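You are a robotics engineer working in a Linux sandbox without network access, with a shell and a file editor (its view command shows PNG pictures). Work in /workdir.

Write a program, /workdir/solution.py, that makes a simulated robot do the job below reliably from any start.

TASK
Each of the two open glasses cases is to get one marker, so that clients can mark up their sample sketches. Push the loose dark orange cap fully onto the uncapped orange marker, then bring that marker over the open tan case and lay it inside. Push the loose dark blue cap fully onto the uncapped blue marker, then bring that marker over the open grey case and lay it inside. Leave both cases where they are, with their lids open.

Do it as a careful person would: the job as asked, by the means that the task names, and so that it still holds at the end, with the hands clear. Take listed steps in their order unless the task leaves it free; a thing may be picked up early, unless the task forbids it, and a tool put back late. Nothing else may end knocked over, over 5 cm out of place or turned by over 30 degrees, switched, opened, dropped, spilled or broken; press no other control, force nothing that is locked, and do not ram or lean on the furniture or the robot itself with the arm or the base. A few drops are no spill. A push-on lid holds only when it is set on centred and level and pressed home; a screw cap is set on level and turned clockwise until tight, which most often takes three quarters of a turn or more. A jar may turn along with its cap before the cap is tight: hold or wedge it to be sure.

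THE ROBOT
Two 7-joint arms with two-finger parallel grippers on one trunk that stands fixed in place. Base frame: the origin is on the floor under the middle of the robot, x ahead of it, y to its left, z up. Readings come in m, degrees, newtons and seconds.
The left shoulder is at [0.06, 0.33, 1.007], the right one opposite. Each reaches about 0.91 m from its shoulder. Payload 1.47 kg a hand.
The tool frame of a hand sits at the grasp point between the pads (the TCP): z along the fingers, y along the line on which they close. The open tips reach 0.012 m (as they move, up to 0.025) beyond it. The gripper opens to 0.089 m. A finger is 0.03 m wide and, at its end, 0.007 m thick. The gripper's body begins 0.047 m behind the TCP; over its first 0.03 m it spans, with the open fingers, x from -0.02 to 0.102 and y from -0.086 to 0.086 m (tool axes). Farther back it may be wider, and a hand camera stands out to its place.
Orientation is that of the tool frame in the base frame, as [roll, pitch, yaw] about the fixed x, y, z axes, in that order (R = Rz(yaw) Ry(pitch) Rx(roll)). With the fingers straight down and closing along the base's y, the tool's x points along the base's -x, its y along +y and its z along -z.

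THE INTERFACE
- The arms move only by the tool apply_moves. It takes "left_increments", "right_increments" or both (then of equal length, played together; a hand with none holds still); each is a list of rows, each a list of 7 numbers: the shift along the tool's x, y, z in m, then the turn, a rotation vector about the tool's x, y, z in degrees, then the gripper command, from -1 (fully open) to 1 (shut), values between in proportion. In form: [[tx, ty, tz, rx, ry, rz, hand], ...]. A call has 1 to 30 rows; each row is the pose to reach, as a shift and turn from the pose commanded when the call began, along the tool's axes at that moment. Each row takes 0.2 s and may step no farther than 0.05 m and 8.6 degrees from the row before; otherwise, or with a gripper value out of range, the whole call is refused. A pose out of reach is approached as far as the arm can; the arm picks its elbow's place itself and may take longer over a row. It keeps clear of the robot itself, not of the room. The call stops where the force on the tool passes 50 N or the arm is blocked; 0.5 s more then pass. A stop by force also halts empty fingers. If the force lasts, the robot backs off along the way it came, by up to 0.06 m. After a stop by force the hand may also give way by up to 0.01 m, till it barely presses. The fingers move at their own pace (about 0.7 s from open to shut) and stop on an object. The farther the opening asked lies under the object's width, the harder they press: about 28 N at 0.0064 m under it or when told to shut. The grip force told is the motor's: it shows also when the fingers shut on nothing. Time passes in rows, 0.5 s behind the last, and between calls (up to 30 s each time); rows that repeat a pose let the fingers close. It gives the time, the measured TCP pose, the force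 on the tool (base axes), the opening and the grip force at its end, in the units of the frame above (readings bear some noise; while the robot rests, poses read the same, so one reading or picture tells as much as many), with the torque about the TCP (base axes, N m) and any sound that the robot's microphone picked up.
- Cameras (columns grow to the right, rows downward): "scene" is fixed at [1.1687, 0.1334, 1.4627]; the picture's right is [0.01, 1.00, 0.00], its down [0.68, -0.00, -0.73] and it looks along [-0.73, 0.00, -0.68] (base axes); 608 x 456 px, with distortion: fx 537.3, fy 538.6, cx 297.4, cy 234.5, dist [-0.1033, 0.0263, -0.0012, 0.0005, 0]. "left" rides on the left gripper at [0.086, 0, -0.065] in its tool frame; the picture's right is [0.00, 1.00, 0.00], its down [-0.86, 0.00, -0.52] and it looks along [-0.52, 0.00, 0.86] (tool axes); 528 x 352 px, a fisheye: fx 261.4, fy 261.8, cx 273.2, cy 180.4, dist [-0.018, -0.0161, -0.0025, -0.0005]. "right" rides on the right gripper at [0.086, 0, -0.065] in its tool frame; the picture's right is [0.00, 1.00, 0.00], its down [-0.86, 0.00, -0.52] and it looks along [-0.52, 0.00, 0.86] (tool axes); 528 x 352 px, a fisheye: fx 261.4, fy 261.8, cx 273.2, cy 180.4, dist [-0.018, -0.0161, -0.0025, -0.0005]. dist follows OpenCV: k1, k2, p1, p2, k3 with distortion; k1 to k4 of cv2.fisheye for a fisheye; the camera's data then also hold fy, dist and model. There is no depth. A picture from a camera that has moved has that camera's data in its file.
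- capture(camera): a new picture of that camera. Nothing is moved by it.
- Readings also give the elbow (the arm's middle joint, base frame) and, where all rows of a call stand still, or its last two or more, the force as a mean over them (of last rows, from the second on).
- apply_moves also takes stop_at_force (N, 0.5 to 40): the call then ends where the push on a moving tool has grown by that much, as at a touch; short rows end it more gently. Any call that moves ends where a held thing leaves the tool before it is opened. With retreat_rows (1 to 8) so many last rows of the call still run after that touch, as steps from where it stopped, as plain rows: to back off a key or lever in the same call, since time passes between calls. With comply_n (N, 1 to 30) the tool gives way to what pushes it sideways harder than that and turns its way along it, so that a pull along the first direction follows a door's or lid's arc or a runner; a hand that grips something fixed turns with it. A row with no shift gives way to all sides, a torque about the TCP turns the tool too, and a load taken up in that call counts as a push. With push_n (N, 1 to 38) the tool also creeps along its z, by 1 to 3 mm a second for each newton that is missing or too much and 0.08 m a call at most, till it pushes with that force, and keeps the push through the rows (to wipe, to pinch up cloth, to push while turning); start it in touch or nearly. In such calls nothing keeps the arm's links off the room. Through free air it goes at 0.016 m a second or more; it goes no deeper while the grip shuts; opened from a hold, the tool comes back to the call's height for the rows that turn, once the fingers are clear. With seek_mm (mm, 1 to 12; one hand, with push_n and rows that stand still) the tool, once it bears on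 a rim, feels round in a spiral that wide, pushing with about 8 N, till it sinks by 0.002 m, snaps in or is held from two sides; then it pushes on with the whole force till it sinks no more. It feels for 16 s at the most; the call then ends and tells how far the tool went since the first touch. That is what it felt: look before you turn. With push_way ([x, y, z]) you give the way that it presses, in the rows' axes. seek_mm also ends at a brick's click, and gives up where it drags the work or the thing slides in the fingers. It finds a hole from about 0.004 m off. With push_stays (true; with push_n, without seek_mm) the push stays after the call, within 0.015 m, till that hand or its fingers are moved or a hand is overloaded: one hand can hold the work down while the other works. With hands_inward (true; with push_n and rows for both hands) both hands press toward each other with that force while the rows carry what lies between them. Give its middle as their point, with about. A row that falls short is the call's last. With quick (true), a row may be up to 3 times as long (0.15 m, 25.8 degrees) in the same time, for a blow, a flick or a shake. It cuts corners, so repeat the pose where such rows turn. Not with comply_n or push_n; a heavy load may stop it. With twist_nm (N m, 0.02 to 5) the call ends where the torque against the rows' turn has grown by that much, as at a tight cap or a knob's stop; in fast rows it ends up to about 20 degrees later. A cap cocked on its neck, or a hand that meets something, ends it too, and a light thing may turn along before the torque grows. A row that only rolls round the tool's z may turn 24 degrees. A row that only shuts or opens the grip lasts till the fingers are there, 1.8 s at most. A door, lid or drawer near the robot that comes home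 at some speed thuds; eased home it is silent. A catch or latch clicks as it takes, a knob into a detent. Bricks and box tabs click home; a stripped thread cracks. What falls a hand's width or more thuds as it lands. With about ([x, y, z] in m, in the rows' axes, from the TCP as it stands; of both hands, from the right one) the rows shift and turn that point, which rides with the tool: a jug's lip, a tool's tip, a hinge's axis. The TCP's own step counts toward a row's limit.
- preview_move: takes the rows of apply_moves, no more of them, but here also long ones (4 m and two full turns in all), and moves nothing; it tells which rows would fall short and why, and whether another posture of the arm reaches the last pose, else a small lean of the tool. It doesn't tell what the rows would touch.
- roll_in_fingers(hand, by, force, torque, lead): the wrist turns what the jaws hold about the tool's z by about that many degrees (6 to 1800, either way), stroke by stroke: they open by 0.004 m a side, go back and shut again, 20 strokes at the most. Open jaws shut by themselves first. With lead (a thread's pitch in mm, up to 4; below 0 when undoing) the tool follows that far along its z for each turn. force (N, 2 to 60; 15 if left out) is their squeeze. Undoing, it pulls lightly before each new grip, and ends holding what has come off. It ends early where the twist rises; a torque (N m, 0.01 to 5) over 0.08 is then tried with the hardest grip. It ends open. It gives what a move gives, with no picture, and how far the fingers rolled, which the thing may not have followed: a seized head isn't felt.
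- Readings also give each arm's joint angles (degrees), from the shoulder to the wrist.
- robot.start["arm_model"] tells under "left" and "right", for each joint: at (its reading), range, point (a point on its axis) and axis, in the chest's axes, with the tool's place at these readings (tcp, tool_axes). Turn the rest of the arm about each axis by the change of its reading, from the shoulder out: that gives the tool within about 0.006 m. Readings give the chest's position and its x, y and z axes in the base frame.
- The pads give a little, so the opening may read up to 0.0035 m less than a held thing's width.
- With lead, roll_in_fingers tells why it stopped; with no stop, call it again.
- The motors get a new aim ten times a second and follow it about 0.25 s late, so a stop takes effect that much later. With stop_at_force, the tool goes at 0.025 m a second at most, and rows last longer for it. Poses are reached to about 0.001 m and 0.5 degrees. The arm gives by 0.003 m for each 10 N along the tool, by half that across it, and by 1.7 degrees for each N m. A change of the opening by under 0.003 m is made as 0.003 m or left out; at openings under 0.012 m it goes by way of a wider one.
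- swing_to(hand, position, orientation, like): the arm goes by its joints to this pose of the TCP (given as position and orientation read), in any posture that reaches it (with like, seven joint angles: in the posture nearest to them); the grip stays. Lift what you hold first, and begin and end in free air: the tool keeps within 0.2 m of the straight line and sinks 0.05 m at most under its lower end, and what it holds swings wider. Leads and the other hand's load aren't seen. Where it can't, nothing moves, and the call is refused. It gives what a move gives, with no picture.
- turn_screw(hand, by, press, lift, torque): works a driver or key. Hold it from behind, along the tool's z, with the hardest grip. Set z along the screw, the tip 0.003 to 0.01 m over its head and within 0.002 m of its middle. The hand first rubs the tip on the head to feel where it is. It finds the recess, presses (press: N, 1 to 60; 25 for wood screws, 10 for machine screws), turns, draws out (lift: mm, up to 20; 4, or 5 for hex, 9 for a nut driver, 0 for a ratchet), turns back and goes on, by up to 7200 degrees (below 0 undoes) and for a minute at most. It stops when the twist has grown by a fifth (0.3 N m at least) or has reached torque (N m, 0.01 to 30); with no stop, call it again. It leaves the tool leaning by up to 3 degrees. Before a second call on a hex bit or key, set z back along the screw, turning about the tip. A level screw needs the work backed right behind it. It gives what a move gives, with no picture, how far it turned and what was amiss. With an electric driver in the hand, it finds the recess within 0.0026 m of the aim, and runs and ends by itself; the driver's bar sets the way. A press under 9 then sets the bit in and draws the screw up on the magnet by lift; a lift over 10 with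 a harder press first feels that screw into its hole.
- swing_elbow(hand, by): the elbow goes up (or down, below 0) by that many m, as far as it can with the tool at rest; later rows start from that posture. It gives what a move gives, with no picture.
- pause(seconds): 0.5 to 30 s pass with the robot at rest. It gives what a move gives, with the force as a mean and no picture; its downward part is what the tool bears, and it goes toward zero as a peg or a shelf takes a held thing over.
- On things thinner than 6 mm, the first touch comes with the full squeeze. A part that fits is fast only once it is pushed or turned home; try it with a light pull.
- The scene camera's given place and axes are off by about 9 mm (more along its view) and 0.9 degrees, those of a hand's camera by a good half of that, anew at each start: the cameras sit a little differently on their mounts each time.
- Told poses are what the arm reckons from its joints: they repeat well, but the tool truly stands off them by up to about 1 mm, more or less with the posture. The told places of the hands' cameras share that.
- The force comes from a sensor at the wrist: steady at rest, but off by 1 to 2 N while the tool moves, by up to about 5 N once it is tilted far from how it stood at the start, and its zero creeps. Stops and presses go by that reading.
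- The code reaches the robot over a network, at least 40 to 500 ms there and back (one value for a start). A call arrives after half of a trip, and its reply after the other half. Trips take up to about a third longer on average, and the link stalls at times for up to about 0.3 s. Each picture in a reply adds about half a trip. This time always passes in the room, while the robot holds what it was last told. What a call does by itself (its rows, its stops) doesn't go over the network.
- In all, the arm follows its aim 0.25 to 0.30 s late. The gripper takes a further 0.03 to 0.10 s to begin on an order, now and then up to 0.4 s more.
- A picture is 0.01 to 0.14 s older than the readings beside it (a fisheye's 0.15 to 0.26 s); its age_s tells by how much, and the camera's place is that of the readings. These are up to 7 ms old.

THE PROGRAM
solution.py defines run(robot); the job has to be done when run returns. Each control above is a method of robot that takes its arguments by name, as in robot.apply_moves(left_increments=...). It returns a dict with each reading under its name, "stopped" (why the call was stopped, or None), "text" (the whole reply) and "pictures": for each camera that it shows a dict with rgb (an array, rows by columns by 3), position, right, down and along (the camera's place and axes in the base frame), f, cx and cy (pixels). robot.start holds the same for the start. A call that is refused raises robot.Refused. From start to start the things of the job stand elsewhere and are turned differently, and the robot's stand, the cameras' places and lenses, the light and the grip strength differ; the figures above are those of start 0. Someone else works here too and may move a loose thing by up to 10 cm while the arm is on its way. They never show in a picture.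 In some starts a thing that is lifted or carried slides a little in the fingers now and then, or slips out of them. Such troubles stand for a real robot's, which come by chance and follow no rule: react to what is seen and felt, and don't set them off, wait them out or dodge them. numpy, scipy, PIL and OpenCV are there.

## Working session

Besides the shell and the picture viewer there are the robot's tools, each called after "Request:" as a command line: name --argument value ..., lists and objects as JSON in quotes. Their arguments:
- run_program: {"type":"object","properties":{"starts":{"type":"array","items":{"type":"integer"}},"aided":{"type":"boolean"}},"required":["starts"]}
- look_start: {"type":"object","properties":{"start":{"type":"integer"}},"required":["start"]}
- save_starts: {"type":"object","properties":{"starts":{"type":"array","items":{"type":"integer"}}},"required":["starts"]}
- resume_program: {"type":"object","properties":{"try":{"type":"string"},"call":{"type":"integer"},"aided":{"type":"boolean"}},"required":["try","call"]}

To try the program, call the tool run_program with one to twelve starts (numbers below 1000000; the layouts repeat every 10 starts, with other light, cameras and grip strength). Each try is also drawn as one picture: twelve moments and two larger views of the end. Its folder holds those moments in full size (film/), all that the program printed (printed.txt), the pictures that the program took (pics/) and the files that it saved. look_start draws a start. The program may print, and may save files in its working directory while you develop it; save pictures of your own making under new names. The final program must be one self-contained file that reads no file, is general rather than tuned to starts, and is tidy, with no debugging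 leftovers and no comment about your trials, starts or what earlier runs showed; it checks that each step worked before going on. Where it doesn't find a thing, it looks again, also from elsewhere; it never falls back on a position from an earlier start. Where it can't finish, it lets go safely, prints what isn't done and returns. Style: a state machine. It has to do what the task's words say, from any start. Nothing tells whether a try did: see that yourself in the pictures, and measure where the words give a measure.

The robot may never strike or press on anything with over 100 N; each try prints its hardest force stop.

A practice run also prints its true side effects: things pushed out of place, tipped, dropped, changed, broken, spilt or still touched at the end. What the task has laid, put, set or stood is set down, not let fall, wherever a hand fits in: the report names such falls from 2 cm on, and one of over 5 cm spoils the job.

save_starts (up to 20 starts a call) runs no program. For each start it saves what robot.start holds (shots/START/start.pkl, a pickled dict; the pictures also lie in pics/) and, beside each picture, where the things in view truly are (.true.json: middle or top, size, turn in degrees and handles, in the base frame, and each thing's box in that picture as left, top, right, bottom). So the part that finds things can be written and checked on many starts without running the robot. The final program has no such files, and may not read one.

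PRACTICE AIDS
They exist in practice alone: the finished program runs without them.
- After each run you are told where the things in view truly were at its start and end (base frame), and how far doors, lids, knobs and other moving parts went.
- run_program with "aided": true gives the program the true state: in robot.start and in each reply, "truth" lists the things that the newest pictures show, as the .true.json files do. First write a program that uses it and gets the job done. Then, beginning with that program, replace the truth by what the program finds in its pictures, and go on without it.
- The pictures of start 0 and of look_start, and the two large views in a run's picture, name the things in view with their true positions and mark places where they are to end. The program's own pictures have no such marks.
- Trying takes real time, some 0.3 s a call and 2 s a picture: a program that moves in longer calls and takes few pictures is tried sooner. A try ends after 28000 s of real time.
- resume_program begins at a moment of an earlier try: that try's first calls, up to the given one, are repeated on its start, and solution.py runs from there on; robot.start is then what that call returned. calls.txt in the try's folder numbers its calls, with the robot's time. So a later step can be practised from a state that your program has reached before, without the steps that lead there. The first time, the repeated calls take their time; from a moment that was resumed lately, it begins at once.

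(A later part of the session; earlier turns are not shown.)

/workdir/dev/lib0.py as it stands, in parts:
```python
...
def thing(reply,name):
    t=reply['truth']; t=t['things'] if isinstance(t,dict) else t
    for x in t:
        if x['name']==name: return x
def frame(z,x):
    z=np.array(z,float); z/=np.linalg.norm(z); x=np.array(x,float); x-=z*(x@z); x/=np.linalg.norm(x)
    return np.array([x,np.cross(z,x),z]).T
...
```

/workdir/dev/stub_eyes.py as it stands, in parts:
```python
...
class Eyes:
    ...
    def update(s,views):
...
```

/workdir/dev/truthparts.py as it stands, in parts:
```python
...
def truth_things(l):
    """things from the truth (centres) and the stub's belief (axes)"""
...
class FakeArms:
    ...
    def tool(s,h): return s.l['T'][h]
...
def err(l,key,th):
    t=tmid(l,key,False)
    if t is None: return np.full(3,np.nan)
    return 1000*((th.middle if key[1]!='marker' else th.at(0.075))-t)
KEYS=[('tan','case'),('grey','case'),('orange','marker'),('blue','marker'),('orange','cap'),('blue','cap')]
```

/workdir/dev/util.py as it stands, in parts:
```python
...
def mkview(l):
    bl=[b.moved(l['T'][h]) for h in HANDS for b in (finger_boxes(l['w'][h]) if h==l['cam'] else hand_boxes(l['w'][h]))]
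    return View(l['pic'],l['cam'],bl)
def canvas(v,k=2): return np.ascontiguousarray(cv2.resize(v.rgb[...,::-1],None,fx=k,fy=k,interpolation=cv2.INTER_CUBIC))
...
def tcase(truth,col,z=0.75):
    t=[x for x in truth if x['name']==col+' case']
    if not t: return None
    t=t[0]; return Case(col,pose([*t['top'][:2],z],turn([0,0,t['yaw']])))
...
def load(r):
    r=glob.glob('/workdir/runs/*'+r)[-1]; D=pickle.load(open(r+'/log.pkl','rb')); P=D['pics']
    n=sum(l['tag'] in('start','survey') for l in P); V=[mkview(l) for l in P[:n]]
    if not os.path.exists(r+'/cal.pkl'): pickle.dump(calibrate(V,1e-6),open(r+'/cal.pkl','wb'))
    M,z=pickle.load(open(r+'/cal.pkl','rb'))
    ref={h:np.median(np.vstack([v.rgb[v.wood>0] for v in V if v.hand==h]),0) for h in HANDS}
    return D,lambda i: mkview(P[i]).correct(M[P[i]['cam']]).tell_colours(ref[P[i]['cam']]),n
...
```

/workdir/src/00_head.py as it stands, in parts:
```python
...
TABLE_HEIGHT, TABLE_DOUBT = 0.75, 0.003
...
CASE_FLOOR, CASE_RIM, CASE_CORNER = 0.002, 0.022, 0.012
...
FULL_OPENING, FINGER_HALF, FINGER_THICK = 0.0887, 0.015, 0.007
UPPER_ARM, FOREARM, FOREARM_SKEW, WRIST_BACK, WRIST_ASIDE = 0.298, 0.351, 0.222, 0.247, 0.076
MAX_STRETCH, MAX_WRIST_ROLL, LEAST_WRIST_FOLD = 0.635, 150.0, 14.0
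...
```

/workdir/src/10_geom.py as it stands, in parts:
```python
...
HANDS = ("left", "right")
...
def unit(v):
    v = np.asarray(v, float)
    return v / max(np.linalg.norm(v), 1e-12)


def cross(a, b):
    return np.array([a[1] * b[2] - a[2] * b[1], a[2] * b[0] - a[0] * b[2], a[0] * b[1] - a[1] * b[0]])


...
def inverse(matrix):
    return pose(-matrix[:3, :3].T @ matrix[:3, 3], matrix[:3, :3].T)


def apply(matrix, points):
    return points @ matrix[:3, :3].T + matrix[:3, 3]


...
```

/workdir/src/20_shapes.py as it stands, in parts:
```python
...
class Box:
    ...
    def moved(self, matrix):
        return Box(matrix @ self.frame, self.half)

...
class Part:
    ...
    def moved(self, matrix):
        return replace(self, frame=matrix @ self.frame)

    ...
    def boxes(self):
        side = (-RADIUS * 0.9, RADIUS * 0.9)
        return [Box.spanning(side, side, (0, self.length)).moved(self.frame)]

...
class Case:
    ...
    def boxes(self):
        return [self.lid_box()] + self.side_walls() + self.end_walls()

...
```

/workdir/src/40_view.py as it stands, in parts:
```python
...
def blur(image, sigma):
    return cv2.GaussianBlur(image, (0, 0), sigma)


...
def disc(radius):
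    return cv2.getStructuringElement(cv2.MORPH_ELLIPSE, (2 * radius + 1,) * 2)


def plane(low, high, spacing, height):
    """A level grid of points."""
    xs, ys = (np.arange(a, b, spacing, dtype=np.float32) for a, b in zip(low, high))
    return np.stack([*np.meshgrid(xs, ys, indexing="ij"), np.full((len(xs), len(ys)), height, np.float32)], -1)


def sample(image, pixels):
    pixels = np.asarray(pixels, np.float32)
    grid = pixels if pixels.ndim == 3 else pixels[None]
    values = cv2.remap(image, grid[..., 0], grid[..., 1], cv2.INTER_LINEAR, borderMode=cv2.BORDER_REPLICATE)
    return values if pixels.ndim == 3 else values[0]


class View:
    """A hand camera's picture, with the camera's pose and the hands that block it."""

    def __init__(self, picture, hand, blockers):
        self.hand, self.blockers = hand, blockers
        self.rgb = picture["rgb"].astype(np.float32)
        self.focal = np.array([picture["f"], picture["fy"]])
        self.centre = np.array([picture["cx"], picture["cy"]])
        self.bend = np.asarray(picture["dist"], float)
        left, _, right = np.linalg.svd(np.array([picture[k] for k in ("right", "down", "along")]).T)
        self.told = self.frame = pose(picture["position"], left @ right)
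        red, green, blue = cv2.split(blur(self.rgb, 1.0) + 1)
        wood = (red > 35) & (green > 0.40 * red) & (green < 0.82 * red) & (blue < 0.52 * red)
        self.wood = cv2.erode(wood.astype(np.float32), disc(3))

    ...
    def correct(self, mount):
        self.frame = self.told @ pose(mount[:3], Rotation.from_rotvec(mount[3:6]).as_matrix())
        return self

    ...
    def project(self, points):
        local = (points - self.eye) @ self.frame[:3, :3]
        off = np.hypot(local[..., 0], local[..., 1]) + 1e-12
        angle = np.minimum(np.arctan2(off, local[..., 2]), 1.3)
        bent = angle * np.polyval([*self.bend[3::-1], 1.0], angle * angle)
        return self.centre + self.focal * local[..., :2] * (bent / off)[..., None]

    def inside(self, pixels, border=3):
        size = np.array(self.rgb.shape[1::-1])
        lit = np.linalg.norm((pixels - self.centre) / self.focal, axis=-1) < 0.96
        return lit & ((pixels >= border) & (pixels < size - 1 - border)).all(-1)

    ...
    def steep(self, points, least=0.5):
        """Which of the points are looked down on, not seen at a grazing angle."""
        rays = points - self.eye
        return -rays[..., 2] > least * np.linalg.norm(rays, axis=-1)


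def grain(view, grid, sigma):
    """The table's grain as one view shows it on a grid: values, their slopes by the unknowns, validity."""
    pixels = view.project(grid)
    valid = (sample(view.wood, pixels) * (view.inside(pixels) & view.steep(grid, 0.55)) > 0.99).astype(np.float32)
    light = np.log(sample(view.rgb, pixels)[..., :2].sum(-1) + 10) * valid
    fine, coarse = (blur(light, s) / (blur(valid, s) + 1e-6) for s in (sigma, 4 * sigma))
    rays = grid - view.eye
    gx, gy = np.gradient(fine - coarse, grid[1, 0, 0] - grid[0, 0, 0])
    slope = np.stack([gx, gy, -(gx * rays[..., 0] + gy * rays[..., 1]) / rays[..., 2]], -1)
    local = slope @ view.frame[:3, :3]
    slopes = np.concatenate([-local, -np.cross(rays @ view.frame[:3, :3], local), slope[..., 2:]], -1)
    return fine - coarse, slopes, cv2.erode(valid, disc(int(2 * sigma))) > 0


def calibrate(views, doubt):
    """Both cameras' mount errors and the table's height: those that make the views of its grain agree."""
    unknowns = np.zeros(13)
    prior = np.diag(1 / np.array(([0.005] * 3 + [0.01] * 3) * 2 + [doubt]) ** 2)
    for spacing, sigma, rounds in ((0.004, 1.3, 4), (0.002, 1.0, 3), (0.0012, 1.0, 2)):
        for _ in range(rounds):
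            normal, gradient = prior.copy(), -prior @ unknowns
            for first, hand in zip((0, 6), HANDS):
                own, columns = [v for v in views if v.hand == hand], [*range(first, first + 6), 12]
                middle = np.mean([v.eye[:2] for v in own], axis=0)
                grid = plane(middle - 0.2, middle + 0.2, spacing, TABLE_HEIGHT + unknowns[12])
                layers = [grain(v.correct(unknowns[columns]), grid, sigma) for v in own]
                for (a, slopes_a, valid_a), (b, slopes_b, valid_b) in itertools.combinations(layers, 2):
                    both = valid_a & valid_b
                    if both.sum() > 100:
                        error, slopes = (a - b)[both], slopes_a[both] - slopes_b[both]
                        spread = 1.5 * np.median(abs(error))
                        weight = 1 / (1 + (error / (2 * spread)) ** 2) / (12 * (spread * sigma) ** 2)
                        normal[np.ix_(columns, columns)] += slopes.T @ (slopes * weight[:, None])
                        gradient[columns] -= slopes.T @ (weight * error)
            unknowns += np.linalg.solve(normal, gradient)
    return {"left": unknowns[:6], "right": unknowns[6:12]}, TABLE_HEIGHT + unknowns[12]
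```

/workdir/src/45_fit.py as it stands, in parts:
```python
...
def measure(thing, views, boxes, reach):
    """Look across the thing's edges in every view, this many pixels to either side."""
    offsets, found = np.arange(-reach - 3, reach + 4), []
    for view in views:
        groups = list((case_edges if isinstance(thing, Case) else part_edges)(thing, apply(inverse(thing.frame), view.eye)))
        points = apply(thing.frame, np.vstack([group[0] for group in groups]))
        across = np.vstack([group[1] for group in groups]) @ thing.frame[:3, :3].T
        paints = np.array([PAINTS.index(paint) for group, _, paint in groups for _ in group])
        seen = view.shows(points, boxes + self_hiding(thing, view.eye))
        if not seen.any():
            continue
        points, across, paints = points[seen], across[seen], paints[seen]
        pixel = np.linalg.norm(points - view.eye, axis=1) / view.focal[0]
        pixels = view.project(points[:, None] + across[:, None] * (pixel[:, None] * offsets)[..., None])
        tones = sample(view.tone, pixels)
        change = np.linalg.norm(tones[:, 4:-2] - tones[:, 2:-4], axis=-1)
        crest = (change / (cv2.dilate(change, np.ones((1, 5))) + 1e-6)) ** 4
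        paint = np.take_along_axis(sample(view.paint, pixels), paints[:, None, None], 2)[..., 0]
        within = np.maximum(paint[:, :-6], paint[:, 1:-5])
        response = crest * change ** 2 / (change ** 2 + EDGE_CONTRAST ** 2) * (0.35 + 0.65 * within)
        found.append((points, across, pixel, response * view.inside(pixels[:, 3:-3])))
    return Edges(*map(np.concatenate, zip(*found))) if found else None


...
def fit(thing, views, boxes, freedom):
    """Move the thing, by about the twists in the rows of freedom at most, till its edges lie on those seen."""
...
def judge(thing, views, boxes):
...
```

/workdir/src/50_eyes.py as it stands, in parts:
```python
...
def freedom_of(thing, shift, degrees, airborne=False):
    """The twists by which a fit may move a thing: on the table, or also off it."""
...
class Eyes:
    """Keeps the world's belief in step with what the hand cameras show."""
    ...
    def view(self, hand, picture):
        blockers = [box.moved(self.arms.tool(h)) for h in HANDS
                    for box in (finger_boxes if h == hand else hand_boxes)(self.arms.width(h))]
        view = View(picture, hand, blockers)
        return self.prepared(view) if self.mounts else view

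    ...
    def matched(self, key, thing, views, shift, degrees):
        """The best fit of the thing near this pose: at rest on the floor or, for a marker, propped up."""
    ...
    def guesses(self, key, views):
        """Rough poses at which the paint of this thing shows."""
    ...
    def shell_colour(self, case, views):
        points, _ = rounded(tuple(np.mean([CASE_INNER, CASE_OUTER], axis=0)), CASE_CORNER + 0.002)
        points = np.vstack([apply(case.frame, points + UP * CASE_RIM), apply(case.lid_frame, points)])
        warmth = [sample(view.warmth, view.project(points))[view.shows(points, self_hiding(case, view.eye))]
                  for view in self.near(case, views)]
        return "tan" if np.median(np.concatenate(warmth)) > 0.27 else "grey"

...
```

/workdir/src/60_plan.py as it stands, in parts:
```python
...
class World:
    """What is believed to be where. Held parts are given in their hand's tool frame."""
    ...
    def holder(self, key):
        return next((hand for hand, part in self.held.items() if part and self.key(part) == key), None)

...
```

View /workdir/dev/a.png

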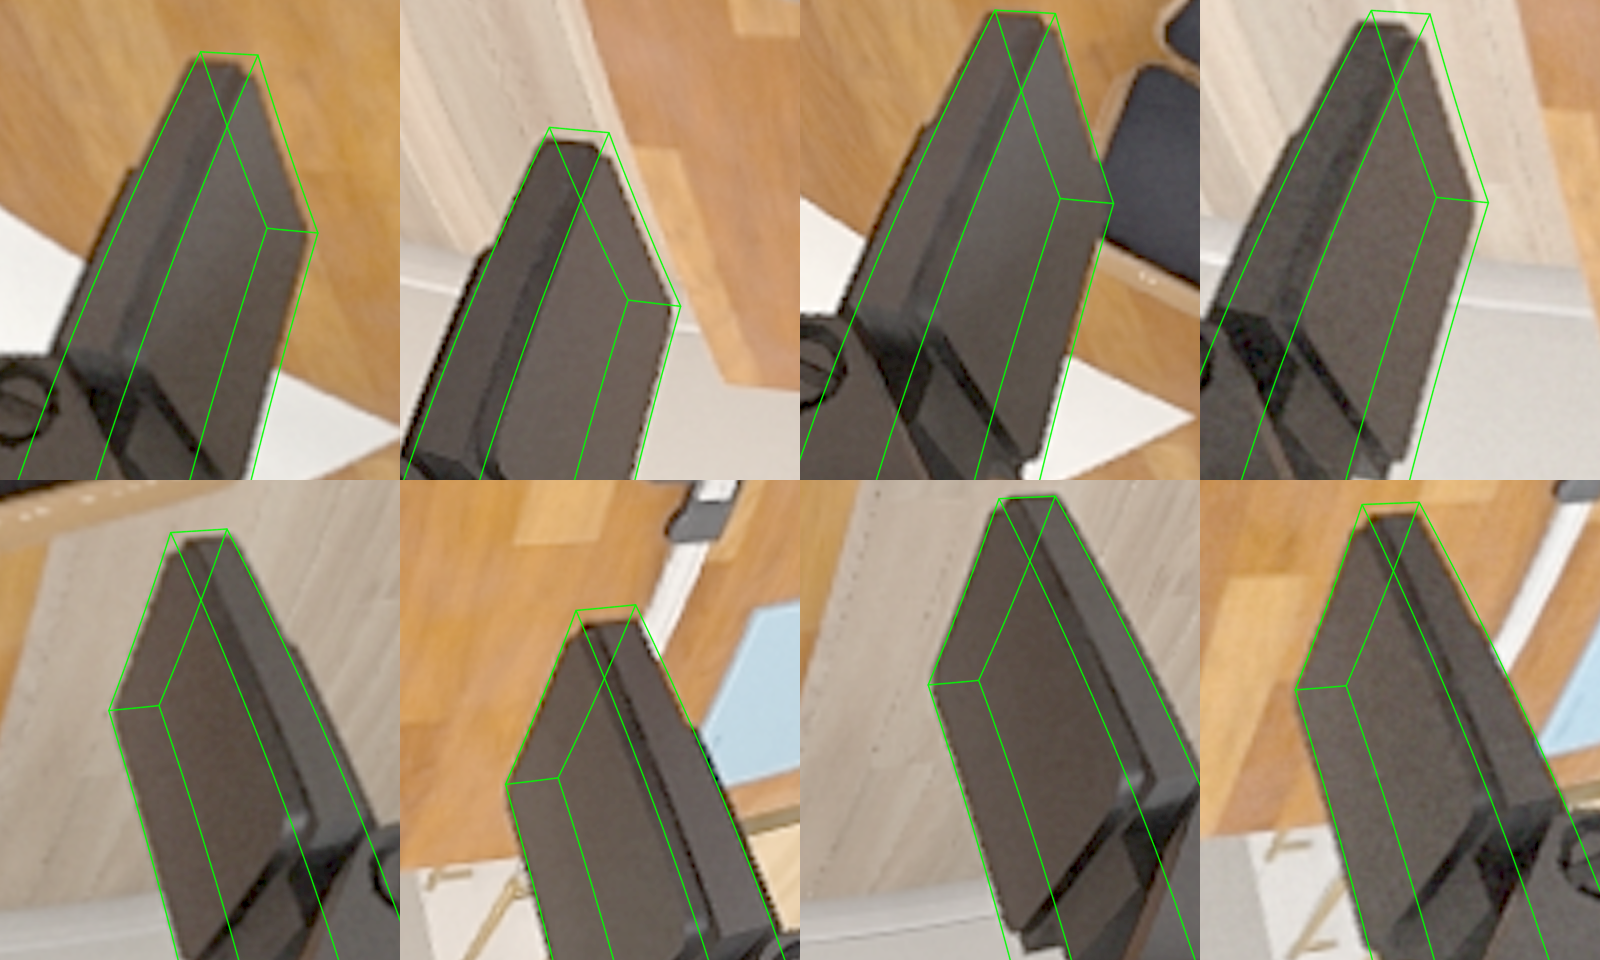

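```bash
cd /workdir && cat > dev/fing2.py <<'E'
exec(open('dev/util.py').read())
SEG=np.array([[[15,2.5,0],[15,5.5,0]],[[10,0,0],[-12,0,0]],[[-15,0,-3],[-15,0,-34]],[[15,7,-2],[15,7,-14]]])*1e-3
res=[]
for d in sorted(glob.glob('runs/*/truemount.pkl')):
    r=d.split('/')[1]; D,get,n=load(r); M=pickle.load(open(d,'rb'))
    for h in HANDS:
        idx=[i for i in range(n) if D['pics'][i]['cam']==h]; V=[get(i).correct(M[h][0]) for i in idx]; l=D['pics'][idx[0]]; v=V[0]; T=l['T'][h]
        light=np.log(blur(np.mean([u.rgb.sum(-1) for u in V],0),0.7)+40); row=[]
        for s in(1,-1):
            for a,b in SEG:
                P=(np.linspace(a,b,6)+[0,FULL_OPENING/2,0.0121])*[1,s,1]; mid=np.array([0,s*(FULL_OPENING/2+0.0035),-0.01])
                P,mid=apply(T,P),apply(T,mid); N=np.cross(P[-1]-P[0],P-v.eye); N/=np.linalg.norm(N,axis=1)[:,None]; N*=np.sign(((P-mid)*N).sum(1))[:,None]
                off=np.arange(-30,31)*1e-4; g=np.maximum(np.gradient(sample(light,v.project(P[:,None]+N[:,None]*off[:,None])),axis=1),0)**4
                e=(g@off)/g.sum(1)*1e3; row.append([e[:3].mean(),e[3:].mean()])
        row=np.array(row).reshape(2,4,2); res.append(row); print(r,h[0],M[h][1],np.round(row.mean(0).ravel(),1),np.round((row[0]-row[1]).ravel()/2,1))
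res=np.array(res); print(np.median(res.mean(1),0).ravel(),np.median((res[:,0]-res[:,1])/2,0).ravel())
eye=np.array([0.086,0,-0.065])
for (a,b),o in zip(SEG,np.median(res.mean(1),0)):
    P=np.array([a,b])+[0,FULL_OPENING/2,0.0121]; N=unit(cross(b-a,P[0]-eye)); N*=np.sign((P[0]-[0,FULL_OPENING/2+0.0035,-0.01])@N)
    oo=np.interp([0,1],[0.2,0.8],o) if 0 else o[0]+(o[1]-o[0])*(np.array([0,1])-0.2)/0.6
    print(np.round(1e3*(P+np.outer(oo,N)*1e-3),2).tolist())
E
python3 dev/fing2.py
```

```text
008_start2 l 25 [ 1.5  2.5  0.1  0.   0.2 -0.1  0.6  0.8] [ 1.3  0.2  2.8  2.8  0.9  0.7 -0.6 -0.5]
008_start2 r 13 [-1.9 -1.8 -1.  -1.  -0.2 -0.1 -0.5 -0.1] [ 0.  -0.   0.7  0.7  0.8  0.7 -0.5 -0.7]
009_start21 l 19 [-1.3 -0.9 -1.  -1.1 -0.7 -0.6  0.6  0.7] [-0.3 -0.  -1.  -1.  -1.1 -1.   0.6  0.9]
009_start21 r 17 [-0.8 -0.4 -0.7 -0.8 -0.7 -0.7  0.7  0.7] [ 0.5  0.1  1.4  1.4  1.5  1.4 -1.2 -1.2]
009_start23 l 32 [-0.1 -0.  -0.7 -0.9 -1.  -1.   1.1  1. ] [-0.1 -0.2 -0.3 -0.2 -0.1 -0.1  0.2  0.2]
009_start23 r 11 [-1.8 -1.5 -0.9 -0.9 -0.4 -0.4 -0.4  0.1] [-0.5 -0.2 -1.5 -1.5 -1.4 -1.2  0.8  1.2]
009_start24 l 45 [-1.6 -1.5 -1.3 -1.3 -0.6 -0.5  0.2  0.5] [ 0.2  0.1  0.4  0.3  0.4  0.3 -0.1 -0.3]
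009_start24 r 50 [-2.2 -2.2 -1.1 -1.1 -0.1  0.2 -0.9 -0.5] [-0.2 -0.2  0.   0.1  0.2  0.3 -0.3 -0.2]
009_start25 l 50 [-0.5 -0.2 -1.2 -1.2 -1.3 -1.2  1.1  1.1] [-0.  -0.3  0.7  0.7  1.1  1.2 -0.6 -0.6]
009_start25 r 74 [-2.  -1.9 -0.7 -0.7  0.1  0.1 -0.5 -0.2] [ 0.1  0.1  1.1  1.1  1.2  1.1 -0.3 -0.7]
012_start26 l 44 [-1.8 -1.8 -0.9 -0.9 -0.2 -0.1 -0.3 -0.1] [-0.  -0.   0.2  0.3  0.3  0.3 -0.2 -0.2]
012_start26 r 30 [-0.7 -0.2 -0.6 -0.7 -0.8 -0.9  0.9  0.9] [-0.7 -0.2 -1.7 -1.6 -1.7 -1.6  1.5  1.6]
012_start27 l 26 [-1.1 -0.8 -0.8 -0.8 -0.6 -0.5  0.5  0.6] [-0.5 -0.1 -1.2 -1.2 -1.3 -1.3  1.1  1.1]
012_start27 r 82 [-0.4 -0.4 -0.7 -0.7 -0.7 -0.6  0.7  0.7] [-0.1 -0.1  0.5  0.5  0.6  0.5 -0.4 -0.3]
012_start28 l 49 [-0.4 -0.1 -0.6 -0.6 -0.8 -0.8  0.8  0.8] [ 0.2 -0.   0.9  0.9  1.   1.  -0.7 -0.7]
012_start28 r 28 [-2.7 -2.7 -1.3 -1.1  0.1  0.3 -1.3 -0.7] [ 0.1  0.1 -0.3 -0.5 -0.6 -0.6  0.4  0.4]
012_start30 l 57 [ 0.3  0.3 -0.2 -0.3 -0.7 -0.8  0.8  0.7] [ 0.2  0.2 -0.6 -0.6 -0.8 -0.9  0.6  0.5]
012_start30 r 8 [-2.  -1.5 -0.8 -0.9 -0.4 -0.5 -0.1  0.2] [ 0.7  0.2  2.   2.   2.5  2.4 -1.4 -1.7]
012_start32 l 18 [-1.9 -1.8 -1.1 -1.1 -0.4 -0.3 -0.4  0. ] [-0.   0.  -0.3 -0.3 -0.4 -0.4  0.2  0.4]
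012_start32 r 68 [ 0.7  0.8 -0.4 -0.5 -1.3 -1.3  1.2  1.3] [-0.1  0.  -0.6 -0.5 -0.6 -0.8  0.5  0.6]
012_start33 l 59 [-1.4 -1.3 -0.8 -0.9 -0.4 -0.3 -0.1 -0. ] [-0.1 -0.  -0.6 -0.6 -0.6 -0.6  0.6  0.6]
012_start33 r 18 [-0.6 -0.3 -1.5 -1.6 -1.5 -1.5  1.6  1.6] [ 0.2  0.1  0.2  0.2  0.1  0.  -0.  -0. ]
[-1.2227 -0.8509 -0.8379 -0.8966 -0.5799 -0.5051  0.5551  0.6339] [-0.0231 -0.0064  0.092   0.1308  0.1566  0.1646 -0.0602 -0.086 ]
[[14.01, 46.85, 11.19], [14.47, 49.85, 11.61]]
[[10.0, 45.06, 11.69], [-12.0, 45.14, 11.64]]
[[-14.76, 44.9, 9.1], [-14.81, 44.79, -21.9]]
[[15.31, 51.78, 10.1], [15.39, 51.88, -1.9]]
```

```bash
cd /workdir && python3 - <<'E'
p='/workdir/src/40_view.py'; s=open(p).read()
i=s.index('def calibrate(')
s=s[:i]+'''def finger_errors(views):
    """How far the open fingers' edges show off their places, and the slopes of that by the mount."""
    view, offsets = views[0], np.linspace(-0.005, 0.005, 51)
    light = np.log(blur(np.mean([v.rgb.sum(-1) for v in views], axis=0), 0.7) + 40)
    points, across = [], []
    for side, (start, end) in itertools.product((1, -1), np.array(FINGER_EDGES)):
        line, core = (apply(view.tool, p * [1, side, 1]) for p in (np.linspace(start, end, 5), np.array(FINGER_CORE)))
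        normal = unit(cross(line[-1] - line[0], line[0] - view.eye))
        points += list(line)
        across += [normal * np.sign((line[0] - core) @ normal)] * len(line)
    points, across = np.array(points), np.array(across)
    rise = np.gradient(sample(light, view.project(points[:, None] + across[:, None] * offsets[:, None])), axis=1)
    rise = np.maximum(rise, 1e-4) ** 6
    local = across @ view.frame[:3, :3]
    return rise @ offsets / rise.sum(1), np.hstack([local, np.cross((points - view.eye) @ view.frame[:3, :3], local)])


def calibrate(views, doubt):
    """The cameras' mount errors and the table's height that put the fingers in place and make the grain agree.

    The unknowns are the height, six for each mount, and six for the arm's own small error in each view.
    """
    spreads = [doubt] + ([0.005] * 3 + [0.01] * 3) * 2 + ([0.0006] * 3 + [0.0012] * 3) * len(views)
    unknowns, prior = np.zeros(len(spreads)), np.diag(1 / np.array(spreads) ** 2)
    pick = np.eye(len(spreads))
    mounts = {"left": pick[1:7], "right": pick[7:13]}
    picks = {view: np.vstack([mounts[view.hand] + pick[13 + 6 * k:19 + 6 * k], pick[:1]]) for k, view in enumerate(views)}
    for spacing, sigma in [(0.004, 1.3)] * 4 + [(0.002, 1.0)] * 3 + [(0.0012, 1.0)] * 2:
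        terms = []
        for hand in HANDS:
            own = [view.correct(mounts[hand] @ unknowns) for view in views if view.hand == hand]
            if spacing < 0.004:
                error, slopes = finger_errors(own)
                terms.append((error, slopes, mounts[hand], max(1.5 * np.median(abs(error)), 0.0001), 2))
            middle = np.mean([view.eye[:2] for view in own], axis=0)
            grid = plane(middle - 0.2, middle + 0.2, spacing, TABLE_HEIGHT + unknowns[0])
            layers = [(*grain(view.correct(picks[view] @ unknowns), grid, sigma), picks[view]) for view in own]
            for (a, slopes_a, valid_a, pick_a), (b, slopes_b, valid_b, pick_b) in itertools.combinations(layers, 2):
                both = valid_a & valid_b
                if both.sum() > 100:
                    error = (a - b)[both]
                    terms.append((error, np.hstack([slopes_a[both], -slopes_b[both]]), np.vstack([pick_a, pick_b]),
                                  1.5 * np.median(abs(error)), 12 * sigma ** 2))
        normal, gradient = prior.copy(), -prior @ unknowns
        for error, slopes, columns, spread, repeats in terms:
            weight = 1 / (1 + (error / (2 * spread)) ** 2) / (repeats * spread ** 2)
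            normal += columns.T @ (slopes.T @ (slopes * weight[:, None])) @ columns
            gradient -= columns.T @ (slopes.T @ (weight * error))
        unknowns += np.linalg.solve(normal, gradient)
    return {hand: mounts[hand] @ unknowns for hand in HANDS}, TABLE_HEIGHT + unknowns[0]
'''
s=s.replace('''    def __init__(self, picture, hand, blockers):
        self.hand, self.blockers = hand, blockers
''','''    def __init__(self, picture, hand, tool, blockers):
        self.hand, self.tool, self.blockers = hand, tool, blockers
''')
open(p,'w').write(s)
p='/workdir/src/50_eyes.py'; s=open(p).read()
s=s.replace("View(picture, hand, blockers)","View(picture, hand, self.arms.tool(hand), blockers)")
open(p,'w').write(s)
p='/workdir/dev/util.py'; s=open(p).read()
s=s.replace("View(l['pic'],l['cam'],bl)","View(l['pic'],l['cam'],l['T'][l['cam']],bl)")
open(p,'w').write(s)
p='/workdir/src/00_head.py'; s=open(p).read()
s=s.replace('''UPPER_ARM, FOREARM''','''FINGER_CORE = (0.0, 0.048, -0.01)
FINGER_EDGES = (((0.0140, 0.0470, 0.0113), (0.0143, 0.0499, 0.0115)), ((0.0100, 0.0451, 0.0117), (-0.012, 0.0451, 0.0117)),
                ((-0.0148, 0.0449, 0.009), (-0.0148, 0.0448, -0.022)), ((0.0153, 0.0518, 0.0100), (0.0153, 0.0518, -0.002)))
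UPPER_ARM, FOREARM''',1)
open(p,'w').write(s)
E
cat > dev/cal.py <<'E'
exec(open('dev/util.py').read())
R=[];Dm=[]
for d in sorted(glob.glob('runs/*/truemount.pkl')):
    r=d.split('/')[1]; P=pickle.load(open('runs/%s/log.pkl'%r,'rb'))['pics']; TM=pickle.load(open(d,'rb'))
    V=[mkview(l) for l in P if l['tag'] in('start','survey')]
    _,z=calibrate(V,0.01); t=time.time(); M,_=calibrate(V,1e-6); t=time.time()-t; pickle.dump((M,0.75),open('runs/%s/cal.pkl'%r,'wb'))
    o='%s z %.1f %.1fs'%(r,1e3*(z-.75),t)
    for h in HANDS:
        e,_=finger_errors([v.correct(M[h]) for v in V if v.hand==h]); R.append(e.reshape(2,4,5)*1e3); dm=(TM[h][0]-M[h])*[1e3,1e3,1e3,57,57,57]; Dm.append(dm)
        o+=' | %s rms %.2f'%(np.round(dm,1),1e3*np.sqrt((e**2).mean()))
    print(o)
print(np.round(np.median(R,(0,1)),2)); print(np.mean(Dm,0),np.std(Dm,0))
E
python3 dev/cal.py
```

```text
008_start2 z -2.1 0.8s | [-4.2 -6.2  3.  -1.2  0.5  0.2] rms 0.58 | [-0.4 -0.5  3.8 -0.3  0.   0.3] rms 1.55
009_start21 z -2.4 0.8s | [ 0.7 -0.9  3.  -0.1 -0.1  0.2] rms 1.62 | [-2.7 -0.4  2.1  0.1  0.3 -0.9] rms 0.80
009_start23 z 0.2 0.8s | [ 0.6 -1.3 -0.1 -0.2 -0.1  0.1] rms 0.10 | [-1.1  0.1 -4.  -0.1  0.2 -0.3] rms 1.90
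009_start24 z 1.8 0.8s | [-1.4  1.  -2.5  0.3  0.2 -0.6] rms 0.58 | [-1.  -1.6  7.8 -0.5  0.2 -0.1] rms 3.42
009_start25 z -5.5 0.9s | [-2.8 -0.9  7.4  0.2  0.5  0.2] rms 3.40 | [-0.4 -0.5  6.4 -0.1 -0.2  0.3] rms 2.28
012_start26 z 0.4 0.8s | [ 0.7  0.8  2.7  0.  -0.3  0.2] rms 0.73 | [ 1.5 -0.6 -0.4  0.1  0.1 -0.2] rms 0.28
012_start27 z 0.9 0.8s | [ 0.4  0.  -7.  -0.1  0.1 -0.2] rms 2.15 | [ 1.3 -1.6  9.  -0.2 -0.3  0.2] rms 3.37
012_start28 z -0.8 0.9s | [-0.5  0.2 -8.4 -0.2 -0.2  0.6] rms 2.62 | [-2.5  1.6  2.7  0.3  0.7 -0.7] rms 1.34
012_start30 z -5.0 0.9s | [-2.8 -2.8 10.  -0.4  0.3 -0.7] rms 2.56 | [-2.6  0.   4.9  0.   0.3 -0.2] rms 2.03
012_start32 z 0.5 0.9s | [ 0.3  0.3 -3.5 -0.1 -0.  -0.2] rms 1.22 | [ 1.2 -1.4  0.4  0.  -0.4 -0.5] rms 0.45
012_start33 z -1.8 0.9s | [-0.1  0.1  1.2 -0.2  0.1 -0.5] rms 0.39 | [-1.7 -1.5  4.2 -0.2  0.2 -0.5] rms 2.25
[[-0.54 -0.46 -0.54 -0.68 -1.  ]
 [-0.89 -0.87 -0.86 -0.9  -0.9 ]
 [-0.57 -0.25 -0.34 -0.32 -0.53]
 [-1.49 -0.06  0.25  0.22  0.24]]
[-0.7872 -0.7306  1.9376 -0.1209  0.0918 -0.1504] [1.5749 1.5388 4.7846 0.2973 0.2826 0.378 ]
```

```bash
cd /workdir && python3 - <<'E'
p='/workdir/src/40_view.py'; s=open(p).read()
s=s.replace("def finger_errors(views):","def finger_errors(views, reach):").replace("np.linspace(-0.005, 0.005, 51)","np.arange(-reach, reach, 0.0002)")
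s=s.replace('''            if spacing < 0.004:
                error, slopes = finger_errors(own)
                terms.append((error, slopes, mounts[hand], max(1.5 * np.median(abs(error)), 0.0001), 2))
''','''            error, slopes = finger_errors(own, reach)
            terms.append((error, slopes, mounts[hand], max(1.5 * np.median(abs(error)), 0.0001), 2))
''')
s=s.replace("for spacing, sigma in [(0.004, 1.3)] * 4 + [(0.002, 1.0)] * 3 + [(0.0012, 1.0)] * 2:","for spacing, sigma, reach in [(0.004, 1.3, 0.014)] * 6 + [(0.002, 1.0, 0.005)] * 4 + [(0.0012, 1.0, 0.002)] * 2:")
open(p,'w').write(s)
E
sed -i 's/if v.hand==h\]); R/if v.hand==h],0.003); R/' dev/cal.py; python3 dev/cal.py
```

```text
008_start2 z -1.3 1.2s | [-4.6 -6.3  1.2 -1.2  0.5 -0. ] rms 0.10 | [-0.8  0.4  0.7 -0.3  0.1  0.1] rms 0.11
009_start21 z -1.2 1.1s | [ 1.5 -0.3 -0.4 -0.1 -0.1  0.1] rms 0.12 | [-1.9 -0.5  0.2  0.1  0.1 -0.2] rms 0.13
009_start23 z 0.2 1.1s | [ 0.6 -1.4 -0.2 -0.2 -0.2  0.2] rms 0.09 | [-0.3  0.  -0.1 -0.1  0.3 -0.3] rms 0.87
009_start24 z -0.3 1.1s | [-0.9  0.9 -0.9  0.3  0.1 -0.2] rms 0.11 | [-1.8 -0.7  3.8 -0.5  0.3 -0.3] rms 1.67
009_start25 z -4.3 1.2s | [-2.2 -0.5  3.7  0.2  0.4  0.3] rms 1.85 | [-0.9  0.9  1.1 -0.1 -0.1  0.1] rms 0.12
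012_start26 z -1.7 1.1s | [ 0.3  0.9  0.7  0.  -0.2  0.1] rms 0.09 | [ 2.3 -0.7  0.   0.1 -0.1  0.2] rms 0.09
012_start27 z 2.9 1.2s | [ 0.2 -0.2 -4.4 -0.1  0.1 -0.2] rms 1.50 | [ 1.5 -1.4  8.  -0.2 -0.4  0.3] rms 2.00
012_start28 z -3.0 1.3s | [-0.1 -0.4 -3.7 -0.2 -0.3  0.8] rms 1.31 | [-1.1  2.5  0.5  0.3  0.6 -0.4] rms 0.13
012_start30 z -6.4 1.2s | [-0.3 -1.9  2.8 -0.4  0.2 -0.5] rms 0.62 | [-3.   0.1  0.4 -0.   0.2  0.1] rms 0.34
012_start32 z 0.7 1.1s | [ 0.9  0.7 -0.  -0.  -0.2  0.1] rms 0.15 | [ 2.  -1.7  0.4  0.  -0.6 -0. ] rms 0.20
012_start33 z -1.5 1.1s | [ 0.   0.2  0.7 -0.2  0.1 -0.5] rms 0.30 | [-1.  -1.4 -0.7 -0.2  0.1 -0.4] rms 0.51
[[ 0.18  0.12  0.03 -0.03 -0.1 ]
 [-0.07 -0.05 -0.09 -0.13 -0.17]
 [-0.04  0.01 -0.02 -0.04 -0.08]
 [-0.23 -0.   -0.    0.01 -0.01]]
[-0.437  -0.4918  0.6253 -0.123   0.0363 -0.043 ] [1.6119 1.6221 2.442  0.2929 0.283  0.2953]
```

```bash
cd /workdir && python3 - <<'E'
p='/workdir/src/40_view.py'; s=open(p).read()
i,j=s.index('def grain('),s.index('def finger_errors(')
s=s[:i]+'''def grain(view, grid, sigma):
    """The table's grain as one view shows it on a grid, and where it shows it."""
    pixels = view.project(grid)
    valid = (sample(view.wood, pixels) * (view.inside(pixels) & view.steep(grid, 0.55)) > 0.99).astype(np.float32)
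    light = np.log(sample(view.rgb, pixels)[..., :2].sum(-1) + 10) * valid
    fine, coarse = (blur(light, s) / (blur(valid, s) + 1e-6) for s in (sigma, 4 * sigma))
    return fine - coarse, cv2.erode(valid, disc(int(2 * sigma))) > 0


def grain_slopes(view, points, gx, gy):
    """How the grain seen at the points changes with the camera's pose and the table's height."""
    rays = points - view.eye
    slope = np.stack([gx, gy, -(gx * rays[:, 0] + gy * rays[:, 1]) / rays[:, 2]], -1)
    local = slope @ view.frame[:3, :3]
    return np.hstack([-local, -np.cross(rays @ view.frame[:3, :3], local), slope[:, 2:]])


'''+s[j:]
i,j=s.index('            layers = [(*grain'),s.index('        normal, gradient = prior')
s=s[:i]+'''            layers = [(view, *grain(view.correct(picks[view] @ unknowns), grid, sigma)) for view in own]
            for (first, a, valid_a), (second, b, valid_b) in itertools.combinations(layers, 2):
                both = valid_a & valid_b
                if both.sum() > 100:
                    gx, gy = (g[both] for g in np.gradient((a + b) / 2, spacing))
                    error, slopes = (a - b)[both], [grain_slopes(view, grid[both], gx, gy) for view in (first, second)]
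                    terms.append((error, np.hstack(slopes), np.vstack([picks[first], -picks[second]]),
                                  1.5 * np.median(abs(error)), 12 * sigma ** 2))
'''+s[j:]
open(p,'w').write(s)
E
python3 dev/cal.py
```

```text
008_start2 z -0.1 1.2s | [-5.  -6.2  1.2 -1.1  0.7 -0.2] rms 0.12 | [-1.   0.4  0.7 -0.3  0.1  0. ] rms 0.10
009_start21 z -0.1 1.1s | [ 1.4 -0.3 -0.4 -0.  -0.1  0. ] rms 0.11 | [-1.6 -0.5  0.1  0.1 -0.  -0. ] rms 0.11
009_start23 z -0.2 1.1s | [ 0.7 -1.4 -0.2 -0.2 -0.2  0.2] rms 0.09 | [ 1.9  0.3  0.3 -0.1 -0.   0.3] rms 0.10
009_start24 z -0.9 1.1s | [-0.8  0.9 -0.8  0.3  0.1 -0.2] rms 0.10 | [-0.4  0.8  0.8 -0.4  0.1  0.1] rms 0.22
009_start25 z -0.6 1.2s | [-1.3 -0.7 -1.5  0.2  0.3  0.4] rms 0.12 | [-1.3  0.9  1.  -0.1 -0.  -0.1] rms 0.10
012_start26 z 0.4 1.1s | [ 0.6  0.9  0.6  0.  -0.3  0.2] rms 0.09 | [ 2.3 -0.7 -0.   0.1 -0.1  0.2] rms 0.09
012_start27 z -0.1 1.2s | [ 1.4 -0.4  0.3 -0.1 -0.   0. ] rms 0.11 | [ 0.3 -0.9  0.2 -0.1 -0.3  0.2] rms 0.10
012_start28 z -0.6 1.2s | [-1.2 -1.3  0.3 -0.2  0.1  0.1] rms 0.10 | [-1.2  2.4  0.4  0.3  0.6 -0.4] rms 0.13
012_start30 z 0.5 1.2s | [ 0.5 -1.9  1.1 -0.4  0.1 -0.3] rms 0.09 | [-3.5  0.1 -0.5 -0.   0.3 -0.1] rms 0.11
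012_start32 z 0.5 1.2s | [ 0.7  0.8  0.1 -0.  -0.1  0. ] rms 0.13 | [ 2.2 -1.8  0.2 -0.  -0.7  0.1] rms 0.15
012_start33 z -0.2 1.1s | [ 1.3  0.2  0.7 -0.2 -0.3  0.1] rms 0.15 | [-0.1 -1.6 -2.  -0.2 -0.  -0.1] rms 0.11
[[ 0.22  0.13  0.04  0.   -0.08]
 [-0.03 -0.04 -0.07 -0.07 -0.08]
 [-0.02  0.03  0.   -0.02 -0.01]
 [-0.23 -0.04 -0.05 -0.02 -0.04]]
[-0.1802 -0.4658  0.1106 -0.1184  0.0108  0.0296] [1.7616 1.64   0.7768 0.2838 0.291  0.1797]
```

```bash
cd /workdir && sed -i 's/        within = np.maximum(paint\[:, :-6\], paint\[:, 1:-5\])/        within = cv2.dilate(paint, np.ones((1, 4)), anchor=(3, 0))[:, 1:-5]/' src/45_fit.py && cat > dev/prof.py <<'E'
exec(open('dev/util.py').read()); exec(open('dev/truthparts.py').read())
from collections import defaultdict
S=defaultdict(list); Z=[]
for r in ('012_start26','012_start27','012_start28','012_start30','012_start33'):
    D,get,n=load(r)
    for i,l in enumerate(D['pics'][8:70],8):
        v=get(i); T,H=truth_things(l)
        for k,th in T.items():
            if np.linalg.norm(th.middle-v.eye)>(0.19 if k[1]!='case' else 0.3): continue
            bx=[b for kk,o in T.items() if kk!=k for b in o.boxes()]+[b for h,p in H.items() for b in p.moved(l['T'][h]).boxes()]
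            if k[1]=='cap' and not th.upright: Z.append(th.middle[2])
            m=judge(fit(th,[v],bx,freedom_of(th,0.004,3)),[v],bx)
            if m.shown>0.8 and m.edges>0.5:
                e=measure(m.thing,[v],bx,3); o=np.arange(-3,4); w=e.response**2; d=(w@o)/w.sum(1)*e.pixel*1e3; loc=apply(inverse(m.thing.frame),e.points); ac=e.across@m.thing.frame[:3,:3]
                if k[1]=='case':
                    for p,a,dd in zip(loc,ac,d):
                        if abs(p[2]-CASE_RIM)<1e-6 and p[1]<0.03: S['tray',k[0],'end' if abs(a[0])>abs(a[1]) else 'side',abs(abs(p[0])-0.0835)<1e-5 or abs(p[1]+0.0385)<1e-5].append(dd)
                    continue
                for p,a,dd in zip(loc,ac,d):
                    s=round(p[2]*1e3,1); ring=s in(0,39,35.5,50,119,150,158)
                    if not ring or abs(a[2])>0.5: S[th.kind,'ring' if ring else 'side',s,0].append(dd)
for kind in('cap','marker','capped'):
    for t in('side','ring'): print(kind,t,' '.join('%g:%.2f'%(k[2],np.median(S[k])) for k in sorted(k for k in S if k[:2]==(kind,t))))
print({k:round(np.median(S[k]),2) for k in S if k[0]=='tray'}); print(np.percentile(Z,[10,50,90]))
E
python3 dev/prof.py
```

```text
cap side 1.9:-0.05 2:-0.28 5.8:0.07 5.9:-0.03 9.7:0.25 9.8:0.18 13.6:0.17 13.7:0.35 17.5:0.13 17.6:0.20 21.4:0.05 21.5:0.20 25.3:0.10 25.4:0.15 29.2:0.15 29.3:0.22 33.1:-0.03 33.2:0.20 37:-0.01 37.1:0.34
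cap ring 0:-0.05 39:0.00
marker side 2:0.25 5.9:0.22 9.9:0.21 13.8:0.16 17.7:0.17 17.8:0.18 21.7:0.28 25.6:0.30 29.6:0.10 33.5:0.04 37.3:0.20 40.9:0.21 44.6:0.22 48.2:0.16 51.9:0.05 55.7:-0.03 55.8:-0.01 59.6:-0.01 63.4:-0.01 67.2:0.05 67.3:-0.01 71.1:-0.00 74.9:0.01 78.7:0.04 78.8:-0.01 82.6:-0.00 86.4:-0.02 90.2:0.01 90.3:-0.01 94.1:0.06 97.9:0.11 101.7:0.19 101.8:0.03 105.6:0.00 109.4:-0.24 113.2:-0.30 113.3:-0.43 117.1:-0.27 120.7:0.04 124.1:-0.06 127.5:-0.05 130.9:-0.16 134.3:-0.26 137.5:-0.26 140.5:0.07 143.3:-0.15 146:0.06 148.7:-0.09
marker ring 0:-0.13 35.5:0.29 50:0.43 119:-0.12 150:-0.34
capped side 2:0.51 5.9:0.49 9.9:0.55 13.8:0.44 17.7:0.36 17.8:0.40 21.7:0.61 25.6:0.53 29.6:0.21 33.5:0.33 37.3:0.41 40.9:0.41 44.6:0.37 48.2:0.26 51.9:0.32 55.7:0.15 55.8:0.10 59.6:0.09 63.4:0.07 67.2:0.10 67.3:0.36 71.1:0.23 74.9:0.26 78.7:0.28 78.8:0.32 82.6:0.30 86.4:0.28 90.2:0.26 90.3:0.25 94.1:0.34 97.9:0.32 101.7:0.17 101.8:0.07 105.6:-0.05 109.4:0.15 113.2:0.13 113.3:0.04 117.1:0.24 120.9:0.09 121:0.10 124.8:0.17 124.9:0.41 128.7:0.38 128.8:0.31 132.6:0.41 132.7:0.32 136.5:0.29 136.6:0.25 140.4:0.17 140.5:0.07 144.3:0.17 144.4:0.11 148.2:0.17 148.3:0.04 152.1:0.30 152.2:0.12 156:0.18 156.1:0.23
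capped ring 0:-0.27 35.5:0.45 50:0.54 119:0.33 158:0.06
{('tray', 'tan', 'side', np.False_): np.float64(0.49), ('tray', 'tan', 'end', np.False_): np.float64(0.12), ('tray', 'tan', 'side', np.True_): np.float64(-0.18), ('tray', 'tan', 'end', np.True_): np.float64(-1.18), ('tray', 'grey', 'side', np.False_): np.float64(0.58), ('tray', 'grey', 'end', np.False_): np.float64(0.23), ('tray', 'grey', 'side', np.True_): np.float64(-0.44), ('tray', 'grey', 'end', np.True_): np.float64(-0.53)}
[0.757 0.757 0.796]
```

```bash
cd /workdir && cat > dev/stat.py <<'E'
exec(open('dev/util.py').read()); exec(open('dev/truthparts.py').read())
rows=[]
for r in sys.argv[2:]:
    D,get,n=load(r); last={}
    for i,l in enumerate(D['pics'][:75]):
        last.update({t['name']:t for t in l['truth']})
        if i%2 and i>8: continue
        v=get(i); T,H=truth_things(l); w=World(); w.table=0.75; E=Eyes(FakeArms(l),w); w.held.update(H)
        B=l['belief'] or dict(loose={},held={})
        w.capped={p[1] for p in [*B['loose'].values(),*B['held'].values()] if p and p[0]=='capped'}
        ll=dict(truth=list(last.values()))
        for c in('tan','grey'):
            if tcase(ll['truth'],c): w.cases[c]=tcase(ll['truth'],c)
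        w.loose={k:t for k,t in T.items() if k[1]!='case'}
        for k in KEYS:
            if k[1]!='case' and (w.holder(k) or (k[1]=='cap' and k[0] in w.capped)): continue
            shift,deg={"case": (0.012, 7), "marker": (0.012, 5), "cap": (0.005, 14)}[k[1]]
            ms=[E.matched(k,g,[v],shift,deg) for g in E.guesses(k,[v])]
            ms=[m for m in ms if m.shown>0.2 and (k[1]!='case' or E.shell_colour(m.thing,[v])==k[0])]
            for m in ms:
                e=np.linalg.norm(err(ll,k,m.thing)); rows.append((r,i,k,'det',e,m.shown,m.edges,m.paint,np.linalg.norm(m.thing.middle-v.eye),m.thing))
            if k in T:
                m=E.matched(k,T[k],[v],0.004,5); rows.append((r,i,k,'true',np.linalg.norm(err(ll,k,m.thing)),m.shown,m.edges,m.paint,np.linalg.norm(m.thing.middle-v.eye),m.thing))
pickle.dump([r[:-1]+(r[-1].frame,getattr(r[-1],'kind','case')) for r in rows],open(sys.argv[1],'wb'))
E
export OMP_NUM_THREADS=1 OPENBLAS_NUM_THREADS=1; time (python3 dev/stat.py dev/s1.pkl 012_start{26,27,28} 009_start21 & python3 dev/stat.py dev/s2.pkl 012_start{30,32,33} 009_start23 011_start25; wait)
cat > dev/stat2.py <<'E'
import pickle,numpy as np,cv2
R=pickle.load(open('dev/s1.pkl','rb'))+pickle.load(open('dev/s2.pkl','rb')); ims=[]
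for k in [('tan','case'),('orange','marker'),('orange','cap'),('grey','case'),('blue','marker'),('blue','cap')]:
    im=np.full((420,420,3),255,np.uint8); best={}
    for t in range(0,11): cv2.line(im,(10+40*t,0),(10+40*t,420),(220,)*3); cv2.line(im,(0,10+40*t),(420,10+40*t),(220,)*3)
    for r in R:
        if r[2]==k and r[3]=='det' and r[5]>0.45:
            kk=(r[0],r[1],r[4]<7)
            if kk not in best or r[6]*(0.5+r[7])>best[kk][6]*(0.5+best[kk][7]): best[kk]=r
    for kk,r in best.items():
        col=(0,160,0) if kk[2] else (0,0,255) if (kk[0],kk[1],True) not in best and not r[4]<30 else (255,150,0)
        cv2.circle(im,(int(10+400*r[6]),int(410-400*r[7])),3 if r[8]<0.25 else 2,col,-1 if r[8]<0.25 else 1)
    cv2.putText(im,str(k),(5,25),0,0.5,0); ims.append(im)
cv2.imwrite('dev/a.png',np.vstack([np.hstack(ims[:3]),np.hstack(ims[3:])]))
E
python3 dev/stat2.py
```

```text
Traceback (most recent call last):
  File "/workdir/dev/stat.py", line 19, in <module>
    ms=[m for m in ms if m.shown>0.2 and (k[1]!='case' or E.shell_colour(m.thing,[v])==k[0])]
                                                          ~~~~~~~~~~~~~~^^^^^^^^^^^^^
  File "<string>", line 993, in shell_colour
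ValueError: need at least one array to concatenate
Traceback (most recent call last):
  File "/workdir/dev/stat.py", line 19, in <module>
    ms=[m for m in ms if m.shown>0.2 and (k[1]!='case' or E.shell_colour(m.thing,[v])==k[0])]
                                                          ~~~~~~~~~~~~~~^^^^^^^^^^^^^
  File "<string>", line 993, in shell_colour
ValueError: need at least one array to concatenate

real	0m13.428s
user	0m14.639s
sys	0m0.140s
Traceback (most recent call last):
  File "/workdir/dev/stat2.py", line 2, in <module>
    R=pickle.load(open('dev/s1.pkl','rb'))+pickle.load(open('dev/s2.pkl','rb')); ims=[]
                  ~~~~^^^^^^^^^^^^^^^^^^^
FileNotFoundError: [Errno 2] No such file or directory: 'dev/s1.pkl'
```

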